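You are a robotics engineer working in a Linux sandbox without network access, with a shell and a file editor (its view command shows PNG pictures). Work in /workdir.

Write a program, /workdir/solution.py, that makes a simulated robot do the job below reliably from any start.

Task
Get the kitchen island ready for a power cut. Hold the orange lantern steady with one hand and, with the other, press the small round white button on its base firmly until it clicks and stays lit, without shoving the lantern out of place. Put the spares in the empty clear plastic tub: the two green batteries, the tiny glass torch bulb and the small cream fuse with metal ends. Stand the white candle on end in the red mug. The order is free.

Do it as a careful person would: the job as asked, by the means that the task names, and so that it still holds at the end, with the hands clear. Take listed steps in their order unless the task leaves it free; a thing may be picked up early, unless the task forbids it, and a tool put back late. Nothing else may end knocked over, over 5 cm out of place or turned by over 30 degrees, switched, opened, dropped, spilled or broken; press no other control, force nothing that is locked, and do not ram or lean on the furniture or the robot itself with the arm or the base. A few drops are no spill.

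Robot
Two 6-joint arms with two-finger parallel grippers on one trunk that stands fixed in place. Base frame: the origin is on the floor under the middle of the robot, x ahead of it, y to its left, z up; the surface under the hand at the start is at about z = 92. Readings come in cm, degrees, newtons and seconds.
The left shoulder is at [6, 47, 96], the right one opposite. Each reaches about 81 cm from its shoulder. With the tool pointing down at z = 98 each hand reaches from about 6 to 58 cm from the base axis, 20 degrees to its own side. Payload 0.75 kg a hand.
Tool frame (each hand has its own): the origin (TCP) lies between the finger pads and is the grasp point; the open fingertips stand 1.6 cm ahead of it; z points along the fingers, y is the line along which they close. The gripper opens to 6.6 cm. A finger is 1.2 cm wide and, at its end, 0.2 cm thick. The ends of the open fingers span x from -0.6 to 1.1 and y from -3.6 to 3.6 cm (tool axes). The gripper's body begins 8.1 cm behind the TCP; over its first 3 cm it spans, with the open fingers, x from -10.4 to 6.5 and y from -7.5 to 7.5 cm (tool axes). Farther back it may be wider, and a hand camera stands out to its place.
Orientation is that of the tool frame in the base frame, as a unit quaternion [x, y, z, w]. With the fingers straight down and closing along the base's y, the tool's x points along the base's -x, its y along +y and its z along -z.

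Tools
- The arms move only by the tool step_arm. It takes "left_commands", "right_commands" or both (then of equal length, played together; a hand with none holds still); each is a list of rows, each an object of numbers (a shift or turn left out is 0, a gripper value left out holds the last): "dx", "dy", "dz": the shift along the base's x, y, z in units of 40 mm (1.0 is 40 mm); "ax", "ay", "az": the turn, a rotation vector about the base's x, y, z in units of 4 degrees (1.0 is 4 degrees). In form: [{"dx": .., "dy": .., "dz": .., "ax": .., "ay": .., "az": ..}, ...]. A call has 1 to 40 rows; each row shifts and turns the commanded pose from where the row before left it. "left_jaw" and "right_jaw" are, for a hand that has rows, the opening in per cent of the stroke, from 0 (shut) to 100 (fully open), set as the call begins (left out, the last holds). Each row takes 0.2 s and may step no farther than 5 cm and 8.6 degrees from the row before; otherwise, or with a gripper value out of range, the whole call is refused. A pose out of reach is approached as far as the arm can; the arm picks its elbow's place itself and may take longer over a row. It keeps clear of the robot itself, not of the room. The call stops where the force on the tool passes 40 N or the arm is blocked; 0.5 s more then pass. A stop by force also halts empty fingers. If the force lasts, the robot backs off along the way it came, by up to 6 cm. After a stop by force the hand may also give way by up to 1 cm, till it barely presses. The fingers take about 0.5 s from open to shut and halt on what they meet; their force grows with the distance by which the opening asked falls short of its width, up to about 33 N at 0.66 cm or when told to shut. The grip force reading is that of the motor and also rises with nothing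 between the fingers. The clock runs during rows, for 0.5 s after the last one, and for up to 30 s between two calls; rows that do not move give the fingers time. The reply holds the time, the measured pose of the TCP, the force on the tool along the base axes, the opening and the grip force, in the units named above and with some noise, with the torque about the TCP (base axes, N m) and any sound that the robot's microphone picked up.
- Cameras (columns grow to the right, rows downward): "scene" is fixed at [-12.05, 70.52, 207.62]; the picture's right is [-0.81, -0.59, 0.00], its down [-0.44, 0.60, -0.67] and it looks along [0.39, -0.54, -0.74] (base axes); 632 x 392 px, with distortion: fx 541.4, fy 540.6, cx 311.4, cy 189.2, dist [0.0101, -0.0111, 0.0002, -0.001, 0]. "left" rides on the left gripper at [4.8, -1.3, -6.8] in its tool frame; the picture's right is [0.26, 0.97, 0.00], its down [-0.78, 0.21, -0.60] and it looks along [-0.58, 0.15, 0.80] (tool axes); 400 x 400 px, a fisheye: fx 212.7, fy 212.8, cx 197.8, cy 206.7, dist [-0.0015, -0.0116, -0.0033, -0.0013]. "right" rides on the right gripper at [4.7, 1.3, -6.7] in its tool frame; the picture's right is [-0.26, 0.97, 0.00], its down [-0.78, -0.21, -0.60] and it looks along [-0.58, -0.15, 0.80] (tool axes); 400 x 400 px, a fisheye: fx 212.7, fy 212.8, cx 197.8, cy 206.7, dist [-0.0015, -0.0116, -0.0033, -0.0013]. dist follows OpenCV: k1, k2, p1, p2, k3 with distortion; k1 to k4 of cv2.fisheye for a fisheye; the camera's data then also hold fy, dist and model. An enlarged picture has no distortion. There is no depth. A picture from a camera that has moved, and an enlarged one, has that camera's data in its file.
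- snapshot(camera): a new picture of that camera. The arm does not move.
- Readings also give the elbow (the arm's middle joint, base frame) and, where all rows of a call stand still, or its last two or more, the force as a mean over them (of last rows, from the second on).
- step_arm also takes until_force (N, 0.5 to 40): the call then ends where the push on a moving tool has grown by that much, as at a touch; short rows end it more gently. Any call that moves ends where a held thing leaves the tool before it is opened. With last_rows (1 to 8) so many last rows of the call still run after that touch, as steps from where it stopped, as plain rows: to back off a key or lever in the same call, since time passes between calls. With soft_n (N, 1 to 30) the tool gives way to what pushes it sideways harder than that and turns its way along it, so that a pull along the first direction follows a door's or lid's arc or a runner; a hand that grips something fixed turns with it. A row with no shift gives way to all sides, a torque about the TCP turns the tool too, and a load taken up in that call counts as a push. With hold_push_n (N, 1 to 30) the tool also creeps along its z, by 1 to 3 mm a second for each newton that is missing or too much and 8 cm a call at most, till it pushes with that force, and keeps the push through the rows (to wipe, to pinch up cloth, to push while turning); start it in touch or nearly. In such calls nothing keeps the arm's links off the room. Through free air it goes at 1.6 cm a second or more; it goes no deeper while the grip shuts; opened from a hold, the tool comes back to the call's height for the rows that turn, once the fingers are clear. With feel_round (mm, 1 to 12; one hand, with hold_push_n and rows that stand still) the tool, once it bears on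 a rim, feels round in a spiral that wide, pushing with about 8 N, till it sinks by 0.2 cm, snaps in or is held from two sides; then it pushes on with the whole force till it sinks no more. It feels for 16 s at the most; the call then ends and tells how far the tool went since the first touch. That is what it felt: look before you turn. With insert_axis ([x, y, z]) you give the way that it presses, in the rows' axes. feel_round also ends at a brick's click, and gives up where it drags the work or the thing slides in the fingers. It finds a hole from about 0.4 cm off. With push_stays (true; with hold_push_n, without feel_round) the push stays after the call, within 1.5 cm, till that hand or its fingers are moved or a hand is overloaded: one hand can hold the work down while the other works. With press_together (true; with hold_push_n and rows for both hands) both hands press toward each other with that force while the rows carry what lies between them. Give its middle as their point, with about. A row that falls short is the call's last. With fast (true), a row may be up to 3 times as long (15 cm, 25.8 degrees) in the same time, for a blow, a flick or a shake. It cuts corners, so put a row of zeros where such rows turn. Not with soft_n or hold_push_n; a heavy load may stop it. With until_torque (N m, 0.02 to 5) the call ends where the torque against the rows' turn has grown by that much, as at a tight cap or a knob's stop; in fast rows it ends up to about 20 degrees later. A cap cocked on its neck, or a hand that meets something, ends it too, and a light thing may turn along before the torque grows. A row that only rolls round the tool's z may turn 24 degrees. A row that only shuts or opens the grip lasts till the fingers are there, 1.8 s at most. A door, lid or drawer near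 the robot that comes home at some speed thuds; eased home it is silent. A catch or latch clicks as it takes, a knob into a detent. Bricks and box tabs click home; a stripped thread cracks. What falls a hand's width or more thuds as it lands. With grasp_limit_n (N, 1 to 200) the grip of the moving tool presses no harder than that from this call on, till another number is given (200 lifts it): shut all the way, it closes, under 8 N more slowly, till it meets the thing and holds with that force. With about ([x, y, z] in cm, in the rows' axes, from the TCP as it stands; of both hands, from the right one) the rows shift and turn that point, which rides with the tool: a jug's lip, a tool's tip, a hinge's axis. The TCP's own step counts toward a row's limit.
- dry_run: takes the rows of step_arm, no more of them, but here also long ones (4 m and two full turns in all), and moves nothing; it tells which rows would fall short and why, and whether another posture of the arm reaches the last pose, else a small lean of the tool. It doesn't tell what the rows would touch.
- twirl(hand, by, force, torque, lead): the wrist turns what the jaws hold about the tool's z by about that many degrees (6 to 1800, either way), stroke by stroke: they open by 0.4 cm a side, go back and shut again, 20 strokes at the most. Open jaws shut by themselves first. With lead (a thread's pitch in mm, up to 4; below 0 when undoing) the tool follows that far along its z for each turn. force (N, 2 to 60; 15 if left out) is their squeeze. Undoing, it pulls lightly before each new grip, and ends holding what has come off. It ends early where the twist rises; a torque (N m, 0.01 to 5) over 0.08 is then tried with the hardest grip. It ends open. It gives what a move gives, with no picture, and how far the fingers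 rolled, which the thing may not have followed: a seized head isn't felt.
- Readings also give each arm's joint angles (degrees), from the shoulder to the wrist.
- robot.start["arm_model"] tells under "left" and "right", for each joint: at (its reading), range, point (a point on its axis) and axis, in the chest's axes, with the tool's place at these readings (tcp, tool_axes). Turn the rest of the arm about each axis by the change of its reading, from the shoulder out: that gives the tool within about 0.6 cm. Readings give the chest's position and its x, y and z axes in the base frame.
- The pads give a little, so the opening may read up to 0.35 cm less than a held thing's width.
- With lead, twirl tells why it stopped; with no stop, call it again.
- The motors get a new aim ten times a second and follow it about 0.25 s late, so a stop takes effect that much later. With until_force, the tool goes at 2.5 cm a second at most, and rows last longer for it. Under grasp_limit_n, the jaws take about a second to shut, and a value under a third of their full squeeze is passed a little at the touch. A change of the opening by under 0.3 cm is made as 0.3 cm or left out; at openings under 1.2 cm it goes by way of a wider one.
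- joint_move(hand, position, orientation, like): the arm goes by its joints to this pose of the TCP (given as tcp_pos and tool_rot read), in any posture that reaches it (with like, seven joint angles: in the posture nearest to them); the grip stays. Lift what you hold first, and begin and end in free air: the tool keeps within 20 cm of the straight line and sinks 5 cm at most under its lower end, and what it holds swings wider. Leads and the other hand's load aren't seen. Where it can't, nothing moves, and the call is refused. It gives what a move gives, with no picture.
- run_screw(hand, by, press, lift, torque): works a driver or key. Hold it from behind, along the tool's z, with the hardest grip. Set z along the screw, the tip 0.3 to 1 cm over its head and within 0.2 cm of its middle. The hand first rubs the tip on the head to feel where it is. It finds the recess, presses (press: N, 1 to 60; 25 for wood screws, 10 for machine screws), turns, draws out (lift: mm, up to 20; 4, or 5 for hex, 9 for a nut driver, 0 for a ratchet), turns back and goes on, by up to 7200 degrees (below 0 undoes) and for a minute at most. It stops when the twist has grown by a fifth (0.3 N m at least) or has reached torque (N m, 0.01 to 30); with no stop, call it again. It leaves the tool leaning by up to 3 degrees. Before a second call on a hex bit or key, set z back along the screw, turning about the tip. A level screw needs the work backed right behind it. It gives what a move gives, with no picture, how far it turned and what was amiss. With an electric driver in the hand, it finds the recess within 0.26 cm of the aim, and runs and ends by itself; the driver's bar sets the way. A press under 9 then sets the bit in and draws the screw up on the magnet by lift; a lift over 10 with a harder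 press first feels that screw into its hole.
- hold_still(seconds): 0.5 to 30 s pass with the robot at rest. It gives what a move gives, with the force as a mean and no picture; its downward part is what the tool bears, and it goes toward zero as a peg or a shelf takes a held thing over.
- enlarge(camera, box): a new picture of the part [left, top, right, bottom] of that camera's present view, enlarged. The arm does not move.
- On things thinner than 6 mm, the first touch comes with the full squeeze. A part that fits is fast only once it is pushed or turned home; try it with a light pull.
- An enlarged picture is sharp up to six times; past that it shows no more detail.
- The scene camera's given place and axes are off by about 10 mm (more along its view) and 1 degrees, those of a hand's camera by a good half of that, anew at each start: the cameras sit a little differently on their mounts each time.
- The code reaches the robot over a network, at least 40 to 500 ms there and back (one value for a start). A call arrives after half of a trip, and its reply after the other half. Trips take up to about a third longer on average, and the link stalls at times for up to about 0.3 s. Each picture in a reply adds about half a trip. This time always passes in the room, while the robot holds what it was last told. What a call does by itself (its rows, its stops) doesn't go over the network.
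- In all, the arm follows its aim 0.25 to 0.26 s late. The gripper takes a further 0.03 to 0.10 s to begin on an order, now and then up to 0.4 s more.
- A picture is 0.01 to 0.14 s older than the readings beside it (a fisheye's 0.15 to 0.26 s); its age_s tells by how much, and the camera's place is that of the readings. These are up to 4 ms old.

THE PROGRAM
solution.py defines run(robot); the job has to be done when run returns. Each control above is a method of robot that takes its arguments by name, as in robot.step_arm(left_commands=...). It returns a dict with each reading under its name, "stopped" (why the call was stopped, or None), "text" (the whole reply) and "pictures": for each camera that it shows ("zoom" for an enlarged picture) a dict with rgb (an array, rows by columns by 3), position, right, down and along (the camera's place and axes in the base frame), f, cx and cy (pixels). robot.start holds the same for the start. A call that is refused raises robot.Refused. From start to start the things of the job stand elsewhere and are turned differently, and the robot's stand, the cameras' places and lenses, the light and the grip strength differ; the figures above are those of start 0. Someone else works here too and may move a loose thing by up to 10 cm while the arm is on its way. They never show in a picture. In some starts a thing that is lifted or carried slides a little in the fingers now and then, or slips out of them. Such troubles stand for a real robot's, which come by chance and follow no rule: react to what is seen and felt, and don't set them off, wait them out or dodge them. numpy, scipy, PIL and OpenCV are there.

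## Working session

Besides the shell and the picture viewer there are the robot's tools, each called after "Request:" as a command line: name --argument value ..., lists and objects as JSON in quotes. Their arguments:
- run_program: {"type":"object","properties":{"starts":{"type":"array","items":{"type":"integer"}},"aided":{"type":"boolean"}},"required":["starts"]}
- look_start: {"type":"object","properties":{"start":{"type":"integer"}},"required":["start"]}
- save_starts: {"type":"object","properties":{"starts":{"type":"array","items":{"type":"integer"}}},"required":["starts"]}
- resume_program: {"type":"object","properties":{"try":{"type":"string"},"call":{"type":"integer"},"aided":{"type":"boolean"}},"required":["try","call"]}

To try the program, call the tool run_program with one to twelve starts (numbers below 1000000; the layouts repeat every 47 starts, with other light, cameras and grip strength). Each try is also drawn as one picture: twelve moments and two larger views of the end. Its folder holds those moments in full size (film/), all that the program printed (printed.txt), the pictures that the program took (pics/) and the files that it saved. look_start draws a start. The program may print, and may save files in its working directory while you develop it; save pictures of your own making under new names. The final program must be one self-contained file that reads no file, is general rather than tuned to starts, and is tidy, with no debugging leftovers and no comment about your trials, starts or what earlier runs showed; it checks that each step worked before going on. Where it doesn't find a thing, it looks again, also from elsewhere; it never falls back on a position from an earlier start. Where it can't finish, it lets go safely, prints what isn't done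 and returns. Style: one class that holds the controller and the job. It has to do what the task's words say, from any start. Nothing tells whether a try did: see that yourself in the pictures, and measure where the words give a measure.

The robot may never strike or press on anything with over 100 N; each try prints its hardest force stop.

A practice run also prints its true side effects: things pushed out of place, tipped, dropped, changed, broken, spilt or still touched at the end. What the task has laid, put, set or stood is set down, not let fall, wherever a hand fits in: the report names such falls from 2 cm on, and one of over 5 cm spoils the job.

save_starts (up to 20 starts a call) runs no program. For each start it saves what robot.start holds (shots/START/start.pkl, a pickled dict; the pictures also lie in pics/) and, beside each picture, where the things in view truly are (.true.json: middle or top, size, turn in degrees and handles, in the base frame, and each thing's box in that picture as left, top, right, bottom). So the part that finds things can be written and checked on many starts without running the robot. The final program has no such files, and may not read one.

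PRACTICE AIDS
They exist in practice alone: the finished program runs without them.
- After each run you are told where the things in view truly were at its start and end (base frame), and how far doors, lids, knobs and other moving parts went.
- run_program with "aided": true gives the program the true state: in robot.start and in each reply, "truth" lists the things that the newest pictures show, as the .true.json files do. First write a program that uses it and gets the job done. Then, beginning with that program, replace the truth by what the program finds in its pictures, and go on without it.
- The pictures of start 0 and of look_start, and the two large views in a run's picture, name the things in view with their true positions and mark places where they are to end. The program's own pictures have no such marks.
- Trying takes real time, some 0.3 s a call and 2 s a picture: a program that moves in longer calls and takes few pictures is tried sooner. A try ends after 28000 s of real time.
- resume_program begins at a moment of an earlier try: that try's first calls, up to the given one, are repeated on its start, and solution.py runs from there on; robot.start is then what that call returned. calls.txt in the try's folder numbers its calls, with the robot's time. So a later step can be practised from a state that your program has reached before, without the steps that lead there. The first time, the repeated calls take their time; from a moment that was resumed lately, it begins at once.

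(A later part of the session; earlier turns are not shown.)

```bash
cd /workdir; cat src/35_find.py src/40_ctrl.py
```

```text
# ---------------------------------------------------------- finding things

def ramp(value, low, high):
    return np.clip((value - low) / (high - low), 0, 1)


# How much a pixel has of each colour, from its log brightness, red/green and green/blue.
COLOURS = {
    "orange": lambda level, red, yellow: ramp(red, 0.22, 0.48) * ramp(yellow, 0.02, 0.25) * ramp(level, -1.9, -1.3),
    "red": lambda level, red, yellow: ramp(red, 0.15, 0.55) * ramp(yellow - 0.2 * red, 0.12, -0.08),
    "green": lambda level, red, yellow: ramp(red, -0.12, -0.4),
    "black": lambda level, red, yellow: ramp(level, -0.6, -1.5) * ramp(np.hypot(red, yellow), 0.7, 0.3),
    "brass": lambda level, red, yellow: ramp(yellow - 0.4 * level, 0.15, 0.6) * ramp(red, 0.65, 0.45) * ramp(red, -0.25, -0.05),
    "cream": lambda level, red, yellow: ramp(yellow, 0.0, 0.16) * ramp(level, -0.35, -0.05) * ramp(red, 0.35, 0.2),
    "white": lambda level, red, yellow: 3 * ramp(level, -0.15, 0.7) * ramp(np.hypot(red, yellow), 0.35, 0.2),
    "pale": lambda level, red, yellow: ramp(red, 0.45, 0.22) * ramp(level, -1.5, -1.0),
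    "wood": lambda level, red, yellow: ramp(red, 0.08, 0.22) * ramp(red, 0.55, 0.4) * ramp(yellow, 0.1, 0.27) * ramp(level, -1.3, -0.9),
    "haze": lambda level, red, yellow: 2.5 * ramp(red + yellow, 0.08, -0.17) * ramp(np.hypot(red, yellow), 0.4, 0.25)
    * ramp(level, -0.9, -0.6),
}

# How each kind looks, as cylinders (colour, weight, from, to, radius) in its own frame.
LOOKS = {
    "lantern": [("orange", 3, (0, 0, 19.4), (0, 0, 20.4), 5.3), ("orange", 3, (0, 0, 0.2), (0, 0, 10.6), 5.95),
                ("black", 1, (-3, 0, BAR), (3, 0, BAR), 0.5), ("black", 0.5, (-4.1, 0, 21), (-4.1, 0, 25.4), 0.5),
                ("black", 0.5, (4.1, 0, 21), (4.1, 0, 25.4), 0.5), ("wood", 0.7, (8.1, 0, 2.6), (10.9, 0, 2.6), 1.0),
                ("pale", 0.3, (7.2, 0, 3.6), (7.2, 0, 8), 0.5), ("pale", 0.7, (0, -6, 4.5), BUTTON, 0.95)],
    "mug": [("red", 4, (0, 0, 0.3), (0, 0, 9), 3.85), ("red", 0.5, (4.4, 0, 7.5), (6.8, 0, 7.5), 0.55),
            ("red", 0.5, (7.2, 0, 3), (7.2, 0, 7), 0.5)],
    "tub": [("haze", 1, (0, 0, 0.3), (0, 0, TUB_HEIGHT), TUB_CORNER - 0.15)],
    "battery": [("green", 3, (0, 0, 0), (0, 0, 5.9), 1.68), ("pale", 0.5, (0, 0, 5.9), (0, 0, 6.1), 0.45)],
    "lying battery": [("green", 1, (-2.95, 0, 1.7), (2.95, 0, 1.7), 1.68)],
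    "fuse": [("brass", 1, (1.4, 0, 0.7), (2.5, 0, 0.7), 0.68), ("brass", 1, (-2.5, 0, 0.7), (-1.4, 0, 0.7), 0.68),
             ("cream", 1.5, (-1.4, 0, 0.7), (1.4, 0, 0.7), 0.7)],
    "bulb": [("brass", 1.5, (-1.4, 0, 0.45), (-0.2, 0, 0.45), 0.46), ("white", 1, (0, 0, 0.6), (1.15, 0, 0.6), 0.52)],
    "candle": [("white", 3, (-8, 0, 1.05), (8, 0, 1.05), 1.03), ("white", 1, (-8, 0, 1.05), (-6.5, 0, 1.05), 1.03),
               ("white", 1, (6.5, 0, 1.05), (8, 0, 1.05), 1.03)],
}
LOOKS["button"] = LOOKS["lantern"][-1:]

# The least likeness that counts as a find.
ENOUGH = {"lantern": 0.4, "mug": 0.28, "tub": 0.44, "battery": 0.27, "lying battery": 0.4, "fuse": 0.33,
          "bulb": 0.46, "candle": 0.55, "button": 0.45}


def colour_map(view, colour):
    """Per pixel: how much it has of a colour, and whether it shows the room."""
    if colour not in view.cues:
        view.cues[colour] = np.dstack([COLOURS[colour](*np.moveaxis(tones(view), -1, 0)), view.seen]).astype(np.float32)
    return view.cues[colour]


def silhouette(start, end, radius, eyes, straight):
    """Points on a cylinder's outline as each eye sees it, the ways out of it there, and their shares of it.

    With straight, the cylinder is widened to a box with round corners.
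    """
    axis, middle, size = unit(end - start), (start + end) / 2, length(end - start)
    along = ((eyes - middle) @ axis)[:, None, None]
    aside = (eyes - middle)[:, None] - along * axis
    front = unit(aside)
    side = np.cross(axis, front)
    half = np.arccos(np.minimum((radius + straight) / length(aside)[..., None], 1))
    arc = np.linspace(-1, 1, 25 if straight else 13)[1::2, None]
    count = int(np.clip(size / radius, 2, 6))
    pieces = []
    for sign in (-1, 1):
        faces = sign * along > size / 2
        span = np.where(faces, np.pi - half, half)
        angle = np.pi * faces + span * arc
        spokes = np.cos(angle) * front + np.sin(angle) * side
        pieces.append((sign * size / 2 * axis, spokes, np.cross(axis, spokes) * (radius + straight) * 2 * span / len(arc)))
        spokes = np.repeat(np.cos(half) * front + sign * np.sin(half) * side, count, axis=1)
        pieces.append((np.linspace(-size / 2, size / 2, 2 * count + 1)[1::2, None] * axis, spokes,
                       np.broadcast_to(axis * size / count * (half > 0), spokes.shape)))
    offsets = np.hstack([shift + radius * spokes + straight * np.clip(2 * spokes, -1, 1) for shift, spokes, _ in pieces])
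    across = np.cross(np.hstack([piece[2] for piece in pieces]), unit(middle + offsets - eyes[:, None]))
    shares = length(across)
    return (middle + offsets, unit(across) * np.sign(np.sum(across * offsets, axis=-1, keepdims=True)),
            shares / (shares.sum(1, keepdims=True) + 1e-9))


def contrast(view, part, origins, facings, slack, straight=0.0):
    """For poses of a part: its colour's contrast across its outline, and how much of that the view shows."""
    colour, _, start, end, radius = part
    eyes = np.einsum("ni,nij->nj", view.position - origins, facings)
    points, outward, shares = silhouette(np.array(start, float), np.array(end, float), radius, eyes, straight)
    pixel = length(eyes - start)[:, None, None] / view.focal[0]
    step = np.minimum(np.maximum(slack, 1.5 * pixel), 0.8 * (radius + straight))
    inner, outer = (sample(colour_map(view, colour), project(view, origins[:, None] + ends @ np.swapaxes(facings, 1, 2)))
                    for ends in (points - step * outward, points + np.maximum(step, slack) * outward))
    shown = shares * inner[..., 1] * outer[..., 1] * np.minimum(0.3 * (radius + straight) / pixel[..., 0], 1)
    return np.sum(shown * np.clip(inner[..., 0] - outer[..., 0], -1, 1), axis=1), shown.sum(1)


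def likeness(kind, views, origins, facings, slack):
    """How well a kind of thing at some poses fits the views, from 0 to 1."""
    score = 0
    for part in LOOKS[kind]:
        fits, shown = np.array([contrast(view, part, origins, facings, slack, TUB_STRAIGHT * (kind == "tub"))
                                for view in views]).swapaxes(0, 1)
        trust = 0.3 + np.clip(fits / (shown + 0.05), 0, 1)
        score += part[1] * np.sum(trust * fits, axis=0) / np.maximum(np.sum(trust * shown, axis=0), 0.5)
    return score / sum(part[1] for part in LOOKS[kind])


def size_of(kind):
    """The radius of a kind's main part, and how far its parts stand out from its middle."""
    if kind == "tub":
        return TUB_STRAIGHT, TUB_STRAIGHT + TUB_CORNER
    return LOOKS[kind][0][4], max(length(np.array(end[:2], float)) for part in LOOKS[kind] for end in part[2:4]) + 0.5


def climb(score, spread, slack, finest, random):
    """Finds the small change that scores best, by drawing changes round the best ones so far."""
    change = np.zeros(len(spread))
    for share in (1, 0.75, 0.55, 0.4, 0.3, 0.2):
        changes = change + share * np.array(spread) * random.normal(size=(150, len(spread)))
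        scores = score(changes, max(share * slack, finest))
        weights = np.exp(50 * (scores - scores.max()))
        change = weights @ changes / weights.sum()
    return change, float(score(change[None], 1.5 * finest)[0])


def settle(thing, views, spread, random, free_height=False):
    """The thing at the pose nearby that fits the views best."""
    kind, (radius, extent) = thing.kind, size_of(thing.kind)
    middle = on(thing, LOOKS[kind][0][2:4]).mean(0)
    views = [view for view in views if unit(middle - view.position) @ view.axes[:, 2] > 0.3]
    if not views:
        return make_thing(kind, thing.centre, thing.yaw)
    spreads = [3 if kind == "candle" else 1, 1, free_height, 0 if kind in ("battery", "button") else 57 / extent]
    change, score = climb(
        lambda c, slack: likeness(kind, views, on(thing, c[:, :3]), about(2, thing.yaw + c[:, 3]), slack) - 0.01 * c[:, 2] ** 2,
        spread * np.array(spreads), 0.6 * spread, min(0.2 * radius, 0.3), random)
    return make_thing(kind, on(thing, change[:3]), wrap(thing.yaw + change[3]), score)


def likeliest(kind, views, low, high, free, random):
    """The best fit of a kind of thing in a part of the worktop, or None; free tells which spots to try."""
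    colour, _, start, end, _ = LOOKS[kind][0]
    radius, extent = size_of(kind)
    cell, core = min(0.7 * radius, 1.2), (np.array(start) + end) / 2
    spots = plane_grid(low, ((high - low) / cell).astype(int) + 1, core[2], cell)
    values = np.array([sample(colour_map(view, colour), project(view, spots)) for view in views])
    amount = np.sum(values[..., 0] * values[..., 1], axis=0) / (values[..., 1].sum(0) + 0.5)
    strength = (blur(amount, 0.4 * radius / cell) - 0.8 * blur(amount, 2 * radius / cell))[free(spots)]
    yaws = np.linspace(0, 360, int(np.clip(4 * extent / cell, 1, 24)), endpoint=False)
    cores = spots[free(spots)][np.argsort(-strength)[:int(2500 * cell ** -1.5 / len(yaws))]]

    def turned(cores, yaws, slack):
        origins, yaws = (cores[:, None] - about(2, yaws) @ core).reshape(-1, 3), np.tile(yaws, len(cores))
        return origins, yaws, likeness(kind, views, origins, about(2, yaws), slack)

    found = []
    origins, yaws, scores = turned(cores, yaws, 0.8 * cell) if len(cores) else (None, None, np.zeros(1))
    while len(found) < 6 and scores.max() > 0.1:
        best = scores.argmax()
        thing = settle(make_thing(kind, origins[best], yaws[best]), views, 0.7 * cell, random)
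        scores[length(origins - origins[best]) < 1.5 * radius + 0.3 * extent] = 0
        rivals = turned(on(thing, [core]), thing.yaw + np.arange(0, 360, 7.5), 0.5 * cell)
        best = rivals[2].argmax()
        found += [thing, settle(make_thing(kind, rivals[0][best], rivals[1][best]), views, 0.3 * cell, random)]
    return max(found, key=lambda thing: thing.score, default=None)


def facing_evidence(lantern, views):
    """How surely the views show the lantern's crank and button on this side rather than the opposite one."""
    facings, evidence = about(2, lantern.yaw + np.array([0, 180])), np.zeros(2)
    for part in LOOKS["lantern"][-3:]:
        for view in views:
            fits, shown = contrast(view, part, np.array([lantern.centre] * 2), facings, 0.35)
            toward = unit(view.position - lantern.centre - facings @ part[3]) * (facings @ unit(np.multiply(part[3], [1, 1, 0])))
            evidence += part[1] * (fits - 0.35 * shown) * ramp(toward.sum(1), 0.1, 0.3)
    return evidence[0] - evidence[1]


def hiding(view, things):
    """A view in which what some things cover counts as unseen."""
    seen = view.seen.copy()
    for thing in things:
        for start, end, radius in SHAPES[thing.kind]:
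            ends = on(thing, [start, end])
            rims = np.vstack([ring(tip, ends[1] - ends[0], radius + 0.2) for tip in ends])
            if (unit(rims - view.position) @ view.axes[:, 2]).min() > 0:
                paint(seen, project(view, rims), 0)
    return SimpleNamespace(**{**vars(view), "seen": seen, "cues": {"tones": tones(view)}})


def wick_contrast(view, tip, outward):
    """How clearly a view shows a short, thin line that stands out from a candle's end."""
    across = unit(np.cross(outward, tip - view.position))
    along, aside = np.arange(-0.8, 2.4, 0.04)[:, None, None], np.linspace(-0.45, 0.45, 31)[:, None]
    tone = sample(tones(view), project(view, tip + along * outward + aside * across)) * [1, 2, 3]
    tone = cv2.blur(tone, (1, 7))
    left, right = tone[:, 3:-3] - tone[:, :-6], tone[:, 3:-3] - tone[:, 6:]
    ridge = np.maximum(length(left + right) - length(left - right), 0)
    return max(np.max(ridge[first:first + 8].min(0) - ridge[first + 28:first + 42].mean(0)) for first in range(8, 36))


# ----------------------------------------------------------------- the job

class PowerCutJob:
    """Drives both arms, keeps track of the things and does the job."""

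    def __init__(self, robot):
        self.robot, self.reply = robot, robot.start
        self.random = np.random.default_rng(0)
        self.arms = [make_arm(name, robot.start) for name in ("left", "right")]
        for arm in self.arms:
            camera, (tcp, tool) = make_view(robot.start["pictures"][arm.name]), self.read_pose(arm)
            arm.lens, arm.lens_axes = (camera.position - tcp) @ tool, tool.T @ camera.axes
        self.scene_error = np.zeros(6)
        self.chart = np.zeros(CHART_SHAPE, np.float32)
        self.edge = WORK_LOW[0]
        self.things, self.last_seen = [], {}
        self.lantern_place, self.misses, self.clicked = None, 0, False

    # -- readings

    def call(self, control, **arguments):
        reply = getattr(self.robot, control)(**arguments)
        if "left_tcp_pos" in reply:
            self.reply = reply
        return reply

    def other(self, arm):
        return self.arms[arm is self.arms[0]]

    def width(self, arm):
        return self.reply[f"{arm.name}_width"]

    def force(self, arm):
        return np.array(self.reply[f"{arm.name}_ft_force"])

    def read_pose(self, arm):
        return (np.array(self.reply[f"{arm.name}_tcp_pos"]),
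                Rotation.from_quat(self.reply[f"{arm.name}_tool_rot"]).as_matrix())

    def read_joints(self, arm, pose=None):
        """The motors' angles, refined by the tool's pose, which reads more finely."""
        q = np.array(self.reply[f"{arm.name}_joint angles"])[arm.joints] * arm.sense
        fine = inverse(arm, *(pose or self.read_pose(arm)), np.sign(q[4]))
        return fine if np.abs(fine - q).max() < 1.0 else q

    def joints(self, arm):
        return self.read_joints(arm) + arm.offsets

    def pose(self, arm, q=None):
        """The best estimate of the tool's true pose."""
        tcp, tool = forward(arm, self.joints(arm) if q is None else q)
        return tcp + arm.slip[:3], turn(arm.slip[3:]) @ tool

    def solve(self, arm, tcp, tool, branch):
        return inverse(arm, tcp - arm.slip[:3], turn(-arm.slip[3:]) @ tool, branch)

    # -- moving

    def send(self, arm, aims, rest=1, **options):
        """Leads the aim through some joint angles, the first of which it is at."""
        tcp, tool = forward(arm, np.array(aims))
        steps = np.hstack([np.diff(tcp, axis=0), turn_between(tool[:-1], tool[1:])]) if len(aims) > 1 else []
        rows = []
        for step in steps:
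            parts = int(max(length(step[:3]) / 4.8, length(step[3:]) / 8.3)) + 1
            rows += [dict(zip(("dx", "dy", "dz", "ax", "ay", "az"), (step / 4 / parts).tolist()))] * parts
        rows += [{"dx": 0.0}] * rest
        for first in range(0, len(rows), 40):
            reply = self.call("step_arm", **{f"{arm.name}_commands": rows[first:first + 40]}, **options)
            if reply["stopped"]:
                for each in self.arms:      # a stop puts the aims where the arms are
                    each.burden, each.way = np.zeros(3), np.zeros(6)
                    each.aim = self.aim_for(each, self.joints(each))
                raise Setback(f"the {arm.name} arm was stopped: {reply['stopped']}")
        return reply

    def aim_for(self, arm, q):
        """The aim that brings the soft joints to a posture, against their friction and the arm's burden."""
        return q - arm.offsets + trail(arm, q, arm.way) + joint_torques(arm, q, arm.burden) / STIFFNESS

    def drive(self, arm, path, pace=2.8, **options):
        """Follows a path of joint angles through free air at some cm a row."""
        last = turned = self.joints(arm)
        aims = [self.aim_for(arm, last)]
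        for goal in path:
            tcp, tool = forward(arm, np.linspace(last, goal, 9))
            extent = max(length(np.diff(tcp, axis=0)).sum(), length(turn_between(tool[:-1], tool[1:])).sum() / 2.4,
                         np.abs(goal - last).max() / 2.8)
            for q in np.linspace(last, goal, int(extent / pace) + 2)[1:]:
                clear = np.abs(q - turned) > 0.08
                arm.way, turned = np.where(clear, np.sign(q - turned), arm.way), np.where(clear, q, turned)
                aims.append(self.aim_for(arm, q))
            last = goal
        self.send(arm, aims, **options)
        arm.aim = self.aim_for(arm, self.joints(arm))

    def calibrate_friction(self, arm):
        """Rocks all joints a little and sets the leads by the motion that is lost on turning back."""
        middle, lost = self.joints(arm), []
        for way in (1, -1, 1):
            goal = middle + way * np.array([1.2, -1.8, 2.0, 2.0, 2.0, 2.0])
            self.drive(arm, [goal], pace=0.7)
            lost.append((goal - self.joints(arm)) / (trail(arm, middle, arm.way) - trail(arm, middle, -arm.way)))
        arm.friction = np.clip(0.9 * arm.friction * (1 + np.mean(lost[1:], axis=0)), 0.2, 1.6)

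    def shift_aim(self, arm, aim):
        """Moves an arm's aim, whether or not the joints can follow."""
        aims, arm.aim = np.linspace(arm.aim, aim, 4), aim
        return self.send(arm, aims, rest=2)

    def bear(self, arm, force, q):
        """Makes the fingertips exert a force on what they touch, at a posture."""
        change = joint_torques(arm, q, force - arm.burden)
        arm.way, arm.burden = np.where(np.abs(change) > 0.02, np.sign(change), arm.way), force
        self.shift_aim(arm, self.aim_for(arm, q))

    def line(self, arm, q, tcp, tool, count=None):
        """Joint angles along the straight way from a posture to a tool pose."""
        start, facing = self.pose(arm, q)
        swing = turn_between(facing, tool)
        count = count or int(max(length(tcp - start), length(swing) / 3)) + 1
        share = np.linspace(0, 1, count + 1)[1:, None]
        return self.solve(arm, start + share * (tcp - start), turn(share * swing) @ facing, np.sign(q[4]))

    def glide(self, arm, tcp, tool, within=0.4, pace=1.0):
        """Moves the tool straight to a pose, leg by leg, and corrects what the soft joints leave over."""
        for _ in range(len(self.line(arm, self.joints(arm), tcp, tool)) // 3 + 3):
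            here = self.joints(arm)
            path = self.line(arm, here, tcp, tool)[:4]
            if np.abs(np.diff(np.vstack([here, path]), axis=0)).max() > 25:
                raise Setback(f"the {arm.name} arm cannot move straight there")
            self.drive(arm, path, pace)
            reached, facing = self.pose(arm)
            if length(reached - self.pose(arm, path[-1])[0]) > 1.8:
                self.send(arm, [self.aim_for(arm, path[-1]), arm.aim])
                raise Setback(f"something is in the {arm.name} hand's way")
            if length(reached - tcp) < within and length(turn_between(facing, tool)) < 8 * within:
                break

    def withdraw(self, arm):
        """Takes a hand back out the way it went in."""
        way_out, arm.way_out = arm.way_out, None
        if way_out:
            self.glide(arm, *way_out, within=0.8)

    def set_jaw(self, arm, opening, force=200):
        """Opens or shuts a gripper and gives the width it comes to."""
        self.send(arm, [self.joints(arm)], rest=6 if force < 200 else 3, grasp_limit_n=force,
                  **{f"{arm.name}_jaw": float(np.clip(100 * opening / STROKE, 0, 100))})
        arm.opening = self.width(arm)
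        return arm.opening

    # -- planning

    def solids(self, arm, without=()):
        """All that an arm has to keep clear of, but for the worktop."""
        other = self.other(arm)
        return arm_solids(other, self.joints(other)) + [MAST] + self.standing(without)

    def standing(self, without=()):
        """The solids that stand on the worktop."""
        return [back_of_worktop(self.edge)] + [solid for thing in self.besides(without) for solid in thing_solids(thing)]

    def besides(self, without):
        return [thing for thing in self.things if not any(thing is left_out for left_out in without)]

    def gap(self, arm, q, solids, opening=None):
        """The least gap that postures leave to the solids, the worktop and the arm itself.

        The hand counts as it is, or as empty if an opening is given. Its fingertips may near the worktop.
        """
        load = arm.held.spheres if arm.held and opening is None else None
        centres, radii = arm_spheres(arm, q, arm.opening if opening is None else opening, load)
        surface = eased(worktop, forward(arm, q)[0][..., None, :])
        return np.minimum(clearance(centres, radii, solids + [surface]), own_gap(arm, q, centres, radii) + 1.5)

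    def route(self, arm, goal, margin=2.5):
        """A clear path of straight legs in joint space, or None."""
        start, solids = self.joints(arm), self.solids(arm)
        ends = np.array([start, goal])
        end_tcps, end_gaps = forward(arm, ends)[0], self.gap(arm, ends, solids)

        def clear(a, b):
            q = np.linspace(a, b, int(np.abs(b - a).max() / 2.5) + 3)
            tcp = forward(arm, q)[0]
            away = length(tcp[:, None] - end_tcps)
            needed = np.minimum(margin, (end_gaps - 0.3 + 0.12 * away).min(1))
            inward = np.minimum(self.edge + 4 if arm.held else 10, (end_tcps[:, 0] - 2 + 0.1 * away).min(1))
            upward = np.minimum(TOP + 11, (end_tcps[:, 2] - 1.5 + 0.15 * away).min(1))
            return bool((tcp[:, 0] > inward).all() and (tcp[:, 2] > upward).all() and (self.gap(arm, q, solids) > needed).all())

        if clear(start, goal):
            return [goal]
        weights = np.array([2.0, 1.5, 1.2, 0.5, 0.7, 0.3])
        for spread in (12, 25, 45):
            vias = start + self.random.random((500, 1)) * (goal - start) + self.random.normal(0, spread, (500, 6)) / weights
            vias = vias[comfort(arm, vias) > 0]
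            vias = vias[self.gap(arm, vias, solids) > margin]
            vias = vias[np.argsort(length(weights * (vias - start)) + length(weights * (vias - goal)))][:70]
            reached, reaching = [], []
            for via in vias:
                out, back = clear(start, via), clear(via, goal)
                if out and back:
                    return [via, goal]
                reached, reaching = reached + [via] * out, reaching + [via] * back
            for a in reached[:6]:
                for b in reaching[:6]:
                    if clear(a, b):
                        return [a, b, goal]
        return None

    def travel(self, arm, goal, path=None):
        """Moves an arm to a posture by a clear way."""
        path = path or self.route(arm, goal)
        if path is None:
            raise Setback(f"the {arm.name} arm has no clear way")
        self.drive(arm, path)
        if np.abs(self.joints(arm) - goal).max() > 8:
            motor = goal - arm.offsets
            tcp, tool = forward(arm, motor)
            self.call("joint_move", hand=arm.name, position=tcp.tolist(),
                      orientation=Rotation.from_matrix(tool).as_quat().tolist(),
                      like=np.insert(motor * arm.sense, 2, 0).tolist())

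    def postures(self, arm, tcp, tool):
        """For each tool pose, the more comfortable of the wrist's two postures, and its comfort."""
        both = np.array([self.solve(arm, tcp, tool, branch) for branch in (1, -1)])
        ease = comfort(arm, both)
        bent_down = (ease[0] > 3) & (np.abs(both[0, ..., 3]) < 125) | (ease[0] >= ease[1])
        return np.where(bent_down[..., None], both[0], both[1]), np.where(bent_down, ease[0], ease[1])

    def reach_costs(self, arm, tcp, tool, back, strength=0.0):
        """The postures on the straight way to tool poses from a little back, and what their joint angles cost.

        With strength, a bent elbow is worth more: a stretched arm cannot tell force from friction.
        """
        q = self.postures(arm, tcp, tool)[0]
        way = np.array([q] + [self.solve(arm, tcp + share * back, tool, np.sign(q[:, 4])) for share in (0.2, 0.55, 1)])
        ease = np.where(np.abs(np.diff(way, axis=0)).max((0, 2)) < 25, comfort(arm, way).min(0), -1)
        costs = 1.5 * np.exp(-np.abs(ease) / 5) + strength * np.exp((40 - q[:, 2]) / 12) + 0.5 * (q[:, 4] < 0)
        return way, np.where(ease > 0, costs, np.inf)

    def with_gaps(self, arm, way, costs, solids, opening, most=1500):
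        """Adds what the closeness of the solids costs. Only some of the cheaper ways are checked and stay in."""
        tried = np.argsort(costs + 2 * self.random.gumbel(size=len(costs)))[:min(most, np.isfinite(costs).sum())]
        gap = np.zeros(len(costs))
        gap[tried] = np.inf
        for q in way:
            tried = tried[gap[tried] > 0.25]
            gap[tried] = np.minimum(gap[tried], self.gap(arm, q[tried], solids, opening))
        return np.where(gap > 0.25, costs + 5 * np.exp(-np.abs(gap) / 0.7), np.inf)

    def rest_posture(self, arm):
        """The folded posture that hides least of the worktop from the scene camera."""
        swings = np.sign(arm.shoulder[1]) * np.arange(-15, 91, 15)
        postures = np.array([[swing, -35, 95, 0, 100, 0] for swing in swings], float)
        camera = self.robot.start["pictures"]["scene"]["position"]
        rays = unit(plane_grid(WORK_LOW, (WORK_HIGH - WORK_LOW).astype(int) // 4, cell=4).reshape(-1, 3) - camera)
        centres, radii = arm_spheres(arm, postures, STROKE)
        miss = length(np.cross((centres - camera)[:, :, None], rays)) - radii[:, None]
        return postures[np.argmin((miss < 2).any(1).sum(1) + np.abs(swings) / 15)]

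    def park(self, arm):
        goal = self.rest_posture(arm)
        if np.abs(self.joints(arm) - goal).max() > 12:
            self.travel(arm, goal)
```

```bash
cd /workdir; cat src/50_see.py src/60_track.py
```

```text
    # -- seeing

    def mask_arms(self, view, own=None, showing_load=False):
        """Marks the robot's arms as hiding the room, then takes the view's colour balance."""
        for arm in self.arms:
            q = self.joints(arm)
            load = arm.held.spheres if arm.held and not showing_load else np.zeros((0, 4))
            centres, radii = arm_spheres(arm, q, arm.opening, load)
            if arm is own:
                tcp, tool = self.pose(arm)
                for side in (-1, 1):
                    paint(view.seen, project(view, tcp + finger_outline(side, arm.opening) @ tool.T), 0)
                first = len(radii) - len(load)
                centres, radii = np.vstack([centres[:8], centres[first:]]), np.r_[radii[:8], radii[first:]]
            for centre, radius in zip(centres, radii + 0.6 * (arm is not own)):
                if unit(centre - view.position) @ view.axes[:, 2] > 0.3:
                    paint(view.seen, project(view, ring(centre, centre - view.position, 1.15 * radius, 12)), 0)
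        if view.model == "fisheye":
            rows, cols = np.indices(view.seen.shape)
            off_centre = np.hypot(cols - view.centre[0], rows - view.centre[1])
            view.seen[(off_centre > view.focal[0]) | (rows > view.centre[1] + 0.58 * view.focal[1])] = 0
        view.seen = grow(view.seen, -2)
        view.white = worktop_colour(view)
        return view

    def scene_picture(self, picture):
        return moved(make_view(picture), self.scene_error)

    def scene_view(self, points, detail=0.09):
        """One view of some points, joined from enlargements that resolve detail cm."""
        whole = self.scene_picture(self.robot.start["pictures"]["scene"])
        size = np.array(whole.rgb.shape[1::-1])
        zoom = np.clip(np.median(length(points - whole.position)) / whole.focal[0] / detail, 1.2, 5.8)
        pixels = np.clip(project(whole, points.reshape(-1, 3)), 0, size - 1)
        pixels = pixels[((pixels > 0) & (pixels < size - 1)).all(1)]
        if not len(pixels):
            return None
        tile, low, high = size / zoom, pixels.min(0) - 2, pixels.max(0) + 2
        tiles = []
        for top in spaced(low[1], high[1], tile[1]):
            row = pixels[(pixels[:, 1] >= top) & (pixels[:, 1] <= top + tile[1]), 0]
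            for left in spaced(row.min() - 2, row.max() + 2, tile[0]) if len(row) else ():
                corner = np.clip([left, top], 0, size - tile)
                box = np.round(np.r_[corner, corner + tile]).astype(int).tolist()
                tiles.append(self.scene_picture(self.call("enlarge", camera="scene", box=box)["pictures"]["zoom"]))
        return self.mask_arms(tiles[0] if len(tiles) == 1 else mosaic(tiles, whole))

    def hand_picture(self, arm, picture):
        """A hand camera's picture, placed where the camera is thought to be."""
        view = make_view(picture)
        view.read_axes, read_tool = view.axes, view.axes @ arm.lens_axes.T
        view.motors = self.read_joints(arm, (view.position - read_tool @ arm.lens, read_tool))
        tcp, tool = self.pose(arm, view.motors + arm.offsets)
        view.position, view.axes = tcp + tool @ (arm.lens + arm.lens_error), tool @ arm.lens_axes
        view.arm, view.points = arm, None
        return self.mask_arms(view, arm)

    def magnified(self, view, point, radius):
        """An enlargement round a point of the view that a hand camera has just taken."""
        half = np.clip(radius * view.focal[0] / length(point - view.position), 34, 150)
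        middle = np.clip(project(view, point), half, view.rgb.shape[0] - half)
        box = np.round(np.r_[middle - half, middle + half]).astype(int).tolist()
        zoom = make_view(self.call("enlarge", camera=view.arm.name, box=box)["pictures"]["zoom"])
        zoom.position, zoom.axes = view.position, view.axes @ view.read_axes.T @ zoom.axes
        return self.mask_arms(zoom, view.arm)

    def tool_of(self, view):
        """The tool's pose, from the pose of its camera."""
        tool = view.axes @ view.arm.lens_axes.T
        return view.position - tool @ (view.arm.lens + view.arm.lens_error), tool

    def learn_pose(self, view):
        """Refits an arm's joint offsets to all its registered views, and keeps what the newest leaves over."""
        arm = view.arm
        arm.fixes.append((view.motors, *self.tool_of(view)))
        motors, tcps, tools = (np.array(part) for part in zip(*arm.fixes))

        def misfit(offsets):
            tcp, tool = forward(arm, motors + offsets)
            return np.hstack([tcps - tcp, turn_between(tool, tools)])

        arm.offsets = least_squares(lambda offsets: np.r_[(misfit(offsets) / POSE_SPREAD).ravel(), offsets / JOINT_SPREAD],
                                    arm.offsets, loss="soft_l1").x
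        arm.slip = misfit(arm.offsets)[-1]

    def extend_chart(self, view):
        """Adds what a view shows of the grain where the chart has none yet."""
        found = grain(view)
        if found is not None:
            window, points, _, pattern, _ = found
            steep = length((points - view.position)[..., :2]) < (view.position[2] - TOP) * (2.2 if view.model is None else 1.2)
            self.chart[window] = np.where((self.chart[window] == 0) & steep, pattern, self.chart[window])

    def glance(self, arm):
        return self.hand_picture(arm, self.call("snapshot", camera=arm.name)["pictures"][arm.name])

    def snap(self, arm):
        """Takes a hand picture and, where the chart allows, corrects the hand's pose by it."""
        view = self.glance(arm)
        fixed = register(self.chart, view, 1.0 if len(arm.fixes) > 2 else 2.5)
        if fixed is None:
            return view
        self.learn_pose(fixed)
        if fixed.position[2] > TOP + 14:
            self.extend_chart(fixed)
        return fixed

    def vantage(self, arm, point, distance, toward=-UP, slant=30, without=()):
        """A posture from which the hand camera sees a point well, looking roughly along toward, or None."""
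        count = 2500
        rays = unit(toward + self.random.normal(0, np.radians(slant) / 1.5, (count, 3)))
        beside_fingers = unit(arm.lens_axes @ [0, -0.42, 1])
        tools = frame(rays, self.random.normal(size=(count, 3))) @ frame(beside_fingers, [0, 1.0, 0]).T
        lenses = point - rays * distance * self.random.uniform(0.9, 1.25, (count, 1))
        q, ease = self.postures(arm, lenses - tools @ arm.lens, tools)
        cost = length(rays - toward) * 60 / slant + effort(self.joints(arm), q) + 0.1 * np.maximum(12 - ease, 0)
        solids = self.solids(arm, without)
        for i in [i for i in np.argsort(cost) if ease[i] > 2][:150]:
            sight = np.linspace(point - 2.5 * rays[i], lenses[i], 25)
            if clearance(sight, 0, solids) > 0.7 and self.gap(arm, q[i], self.solids(arm)) > 3:
                return q[i]
        return None

    def look_at(self, arm, point, distance, **options):
        """Brings a hand camera to see a point and takes a picture, or gives None."""
        for _ in range(2):
            posture = self.vantage(arm, point, distance, **options)
            path = None if posture is None else self.route(arm, posture)
            if path is not None:
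                self.travel(arm, posture, path)
                return self.snap(arm)
        return None

    # -- the first survey

    def survey(self):
        """Charts the worktop, calibrates the cameras and finds the things."""
        glimpses = [self.hand_picture(arm, self.robot.start["pictures"][arm.name]) for arm in self.arms]
        for arm in self.arms:
            folded = self.rest_posture(arm)
            self.drive(arm, [np.r_[self.joints(arm)[0], folded[1:]], folded])
        scene = self.scene_view(plane_grid(WORK_LOW, (WORK_HIGH - WORK_LOW).astype(int) // 2 + 1, cell=2))
        self.extend_chart(scene)
        self.edge = front_edge(self.chart)
        self.things = [thing for thing in [self.detect("lantern", [scene])] if thing]
        views = [register(self.chart, view, 3.0) for view in glimpses]
        for arm, glimpse, first in zip(self.arms, glimpses, views[:]):
            if first is not None:
                self.learn_pose(first)
            own = [glimpse]
            for inward, aside in ((18, 42), (17, 22), (9, 6)):
                spot = at_height([self.edge + inward, aside * np.sign(arm.shoulder[1])], 0)
                own.append(self.look_at(arm, spot, 30))
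            self.calibrate_friction(arm)
            self.park(arm)
            own = [view for view in own if view is not None]
            self.calibrate_lens(arm, own)
            views += own[1:]
        self.take_stock(self.calibrate_scene(scene, [view for view in views if view and view.points is not None]))

    def calibrate_lens(self, arm, views):
        """Finds where the hand camera truly sits on its hand."""
        for _ in range(3):
            in_tool = [SimpleNamespace(**{**vars(view), "position": arm.lens, "axes": arm.lens_axes}) for view in views]
            error = camera_offset(in_tool, arm.opening)
            if error is not None:
                arm.lens_error = error
                return
            spot = at_height([self.edge + 8, arm.shoulder[1] * self.random.uniform(0.7, 1.1)], 0)
            views = views + [view for view in [self.look_at(arm, spot, 18)] if view is not None]
        raise Setback(f"the {arm.name} camera does not show the fingertips")

    def calibrate_scene(self, scene, views):
        """Fits the scene camera's pose to the hand views, redraws the chart and gives all views anew."""
        picks = [np.linspace(0, len(view.points) - 1, 40).astype(int) for view in views]

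        def placed(values):
            camera, result = moved(scene, values[:6]), []
            for i, view in enumerate(views):
                arm, first = view.arm, 6 + 6 * (view.arm is self.arms[1])
                tcp, tool = forward(arm, view.motors + values[first:first + 6])
                rays = (view.points[picks[i]] - scene.position) @ scene.axes @ camera.axes.T
                lens = SimpleNamespace(**{**vars(view), "position": tcp + tool @ (arm.lens + arm.lens_error),
                                          "axes": tool @ arm.lens_axes})
                result.append((moved(lens, values[18 + 6 * i:24 + 6 * i]),
                               camera.position + rays * (TOP - camera.position[2]) / rays[:, 2:]))
            return result

        spread = np.r_[np.ones(6), JOINT_SPREAD, JOINT_SPREAD, np.tile(POSE_SPREAD, len(views))]

        def misfit(values):
            errors = [project(view, points) - view.pixels[pick] for (view, points), pick in zip(placed(values), picks)]
            return np.r_[np.ravel(errors) / 0.7, values / spread]

        start = np.r_[np.zeros(6), self.arms[0].offsets, self.arms[1].offsets, np.zeros(6 * len(views))]
        values = least_squares(misfit, start, method="lm", x_scale=spread, max_nfev=12 * len(start)).x
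        self.scene_error = values[:6]
        scene, views = moved(scene, values[:6]), [view for view, _ in placed(values)]
        self.chart[:] = 0
        for arm in self.arms:
            arm.fixes = []
        for view in [scene] + views:
            self.extend_chart(view)
        for view in views:
            self.learn_pose(view)
        self.edge = front_edge(self.chart)
        return [scene] + views

    # -- keeping track of the things

    def known(self, kind):
        """The first thing of a kind that is known and not yet where it belongs, or None."""
        return next((thing for thing in self.things if thing.kind.endswith(kind) and not thing.home), None)

    def unhidden(self, views, without=(), point=None):
        """Views in which the known things, or those in front of a point, count as unseen."""
        return [hiding(view, [thing for thing in self.besides(without) if point is None or thing.kind == "battery"
                              or length(thing.centre - view.position) < length(point - view.position) + 3])
                for view in views]

    def detect(self, kind, views, point=None, reach=13.0, without=()):
        """Finds a thing of a kind, besides the known ones, near a point or anywhere. Gives None if there is none."""
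        low, high = np.array([self.edge - 1, WORK_LOW[1]]), np.array([self.edge + FREE_DEPTH + 4, WORK_HIGH[1]])
        if point is not None:
            low, high = np.maximum(low, point[:2] - reach), np.minimum(high, point[:2] + reach)
        taken = [cylinder(*on(thing, part[:2]), part[2]) for thing in self.besides(without) for part in SHAPES[thing.kind]]
        if not views or (high - low).min() < 1:
            return None
        views = self.unhidden(views, without)
        thing = likeliest(kind, views, low, high, lambda spots: clearance(spots[..., None, :], 0, taken) > 0.4, self.random)
        if thing is None or thing.score < ENOUGH[kind]:
            return None
        if kind == "lantern" and facing_evidence(thing, views) < 0:
            thing.yaw = wrap(thing.yaw + 180)
        return thing

    def take_stock(self, views):
        """Finds all things in the views of the survey."""
        self.things = []
        for kind in ("lantern", "mug", "battery", "battery", "tub", "candle", "fuse", "bulb"):
            self.things += [thing for thing in [self.detect(kind, views)] if thing]

    def review(self, view=None):
        """Notes where a tall thing has been moved to, by a view or a new one of the scene camera."""
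        view = view or self.mask_arms(self.scene_picture(self.call("snapshot", camera="scene")["pictures"]["scene"]))
        for thing in self.things:
            if thing.kind in ("lantern", "mug", "battery") and not thing.home:
                if settle(thing, [view], 0.5, self.random).score < 0.6 * ENOUGH[thing.kind]:
                    found = self.detect(thing.kind, [view], thing.centre, without=[thing])
                    if found and found.score > 1.25 * ENOUGH[thing.kind] and length(found.centre - thing.centre) > 2.5:
                        thing.centre, thing.yaw = found.centre, found.yaw

    def obtain(self, kind):
        """A thing of a kind that is yet to be dealt with. If none is known it is searched for, ever more widely."""
        last, views = self.last_seen.get(kind), []
        spots = [] if last is None else [last] * 2
        spots += [at_height([self.edge + self.random.uniform(8, 22), y], 0) for y in (20, -5, 42, -30, -50, 8, -18, 30)]
        for count, spot in enumerate(spots):
            if self.known(kind):
                break
            near = last if count < 2 else None
            for arm in sorted(self.arms, key=lambda arm: length(arm.shoulder - spot))[:1 + (count == 1)]:
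                self.park(self.other(arm))
                toward = unit(spot - arm.shoulder + self.random.normal(0, 25, 3) - 90 * UP)
                views += [view for view in [self.look_at(arm, spot, 27, toward=toward)] if view]
            if count in (0, 2):
                self.park(arm)
                corner, size = (WORK_LOW, WORK_HIGH - WORK_LOW) if near is None else (near[:2] - 13, np.full(2, 26))
                views += [view for view in [self.scene_view(plane_grid(corner, size.astype(int) // 2 + 1, cell=2))] if view]
            found = [self.detect(shape, views, near) for shape in SHAPES if shape.endswith(kind) and shape in ENOUGH]
            for thing in sorted(filter(None, found), key=lambda thing: ENOUGH[thing.kind] - thing.score)[:1]:
                thing.credit = 2 * (last is not None and length(thing.centre - last) < 1.5)
                self.things.append(thing)
        if not self.known(kind):
            raise Setback(f"no {kind} is to be seen")
        return self.known(kind)

    def forget(self, thing, where=None):
        self.things = self.besides([thing])
        self.last_seen[thing.kind.split()[-1]] = thing.centre if where is None else at_height(where, 0)

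    def confirm(self, thing, views):
        """Corrects a thing's pose by close views. It is a setback if they do not show it there."""
        without = [thing] + [other for other in self.things if other.home and thing.kind == "tub"]
        found = settle(thing, self.unhidden(filter(None, views), without, thing.centre), 0.7, self.random)
        if found.score > 0.8 * ENOUGH[thing.kind] and length(found.centre - thing.centre) < 2.5:
            thing.centre, thing.yaw = found.centre, found.yaw
        elif thing.credit:
            thing.credit -= 1
        else:
            self.forget(thing)
            raise Setback(f"the {thing.kind} does not show where it was")

    def overview(self, thing):
        """An enlargement of a thing from the scene camera."""
        reach, height = size_of(thing.kind)[1] + 3, max(part[3][2] for part in LOOKS[thing.kind]) + 2
        return self.scene_view(thing.centre + [[x, y, z] for x in (-reach, reach) for y in (-reach, reach) for z in (0, height)],
                               detail=0.13)

    def find_wick(self, candle):
        """Looks at both ends of the candle and turns its frame so that x points to the wick."""
        clarity = []
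        for side in (1, -1):
            tip = on(candle, [8 * side, 0, 1.05])
            arm = min(self.arms, key=lambda arm: length(arm.shoulder - tip))
            self.park(self.other(arm))
            view = self.look_at(arm, tip, 15, slant=20, without=[candle])
            if view is None:
                raise Setback("the candle's end cannot be seen")
            self.confirm(candle, [view])
            tip = on(candle, [8 * side, 0, 1.05])
            clarity.append(wick_contrast(self.magnified(view, tip, 2.5), tip, side * heading(candle.yaw)))
        candle.yaw = wrap(candle.yaw + 180 * (clarity[1] > clarity[0]))
```

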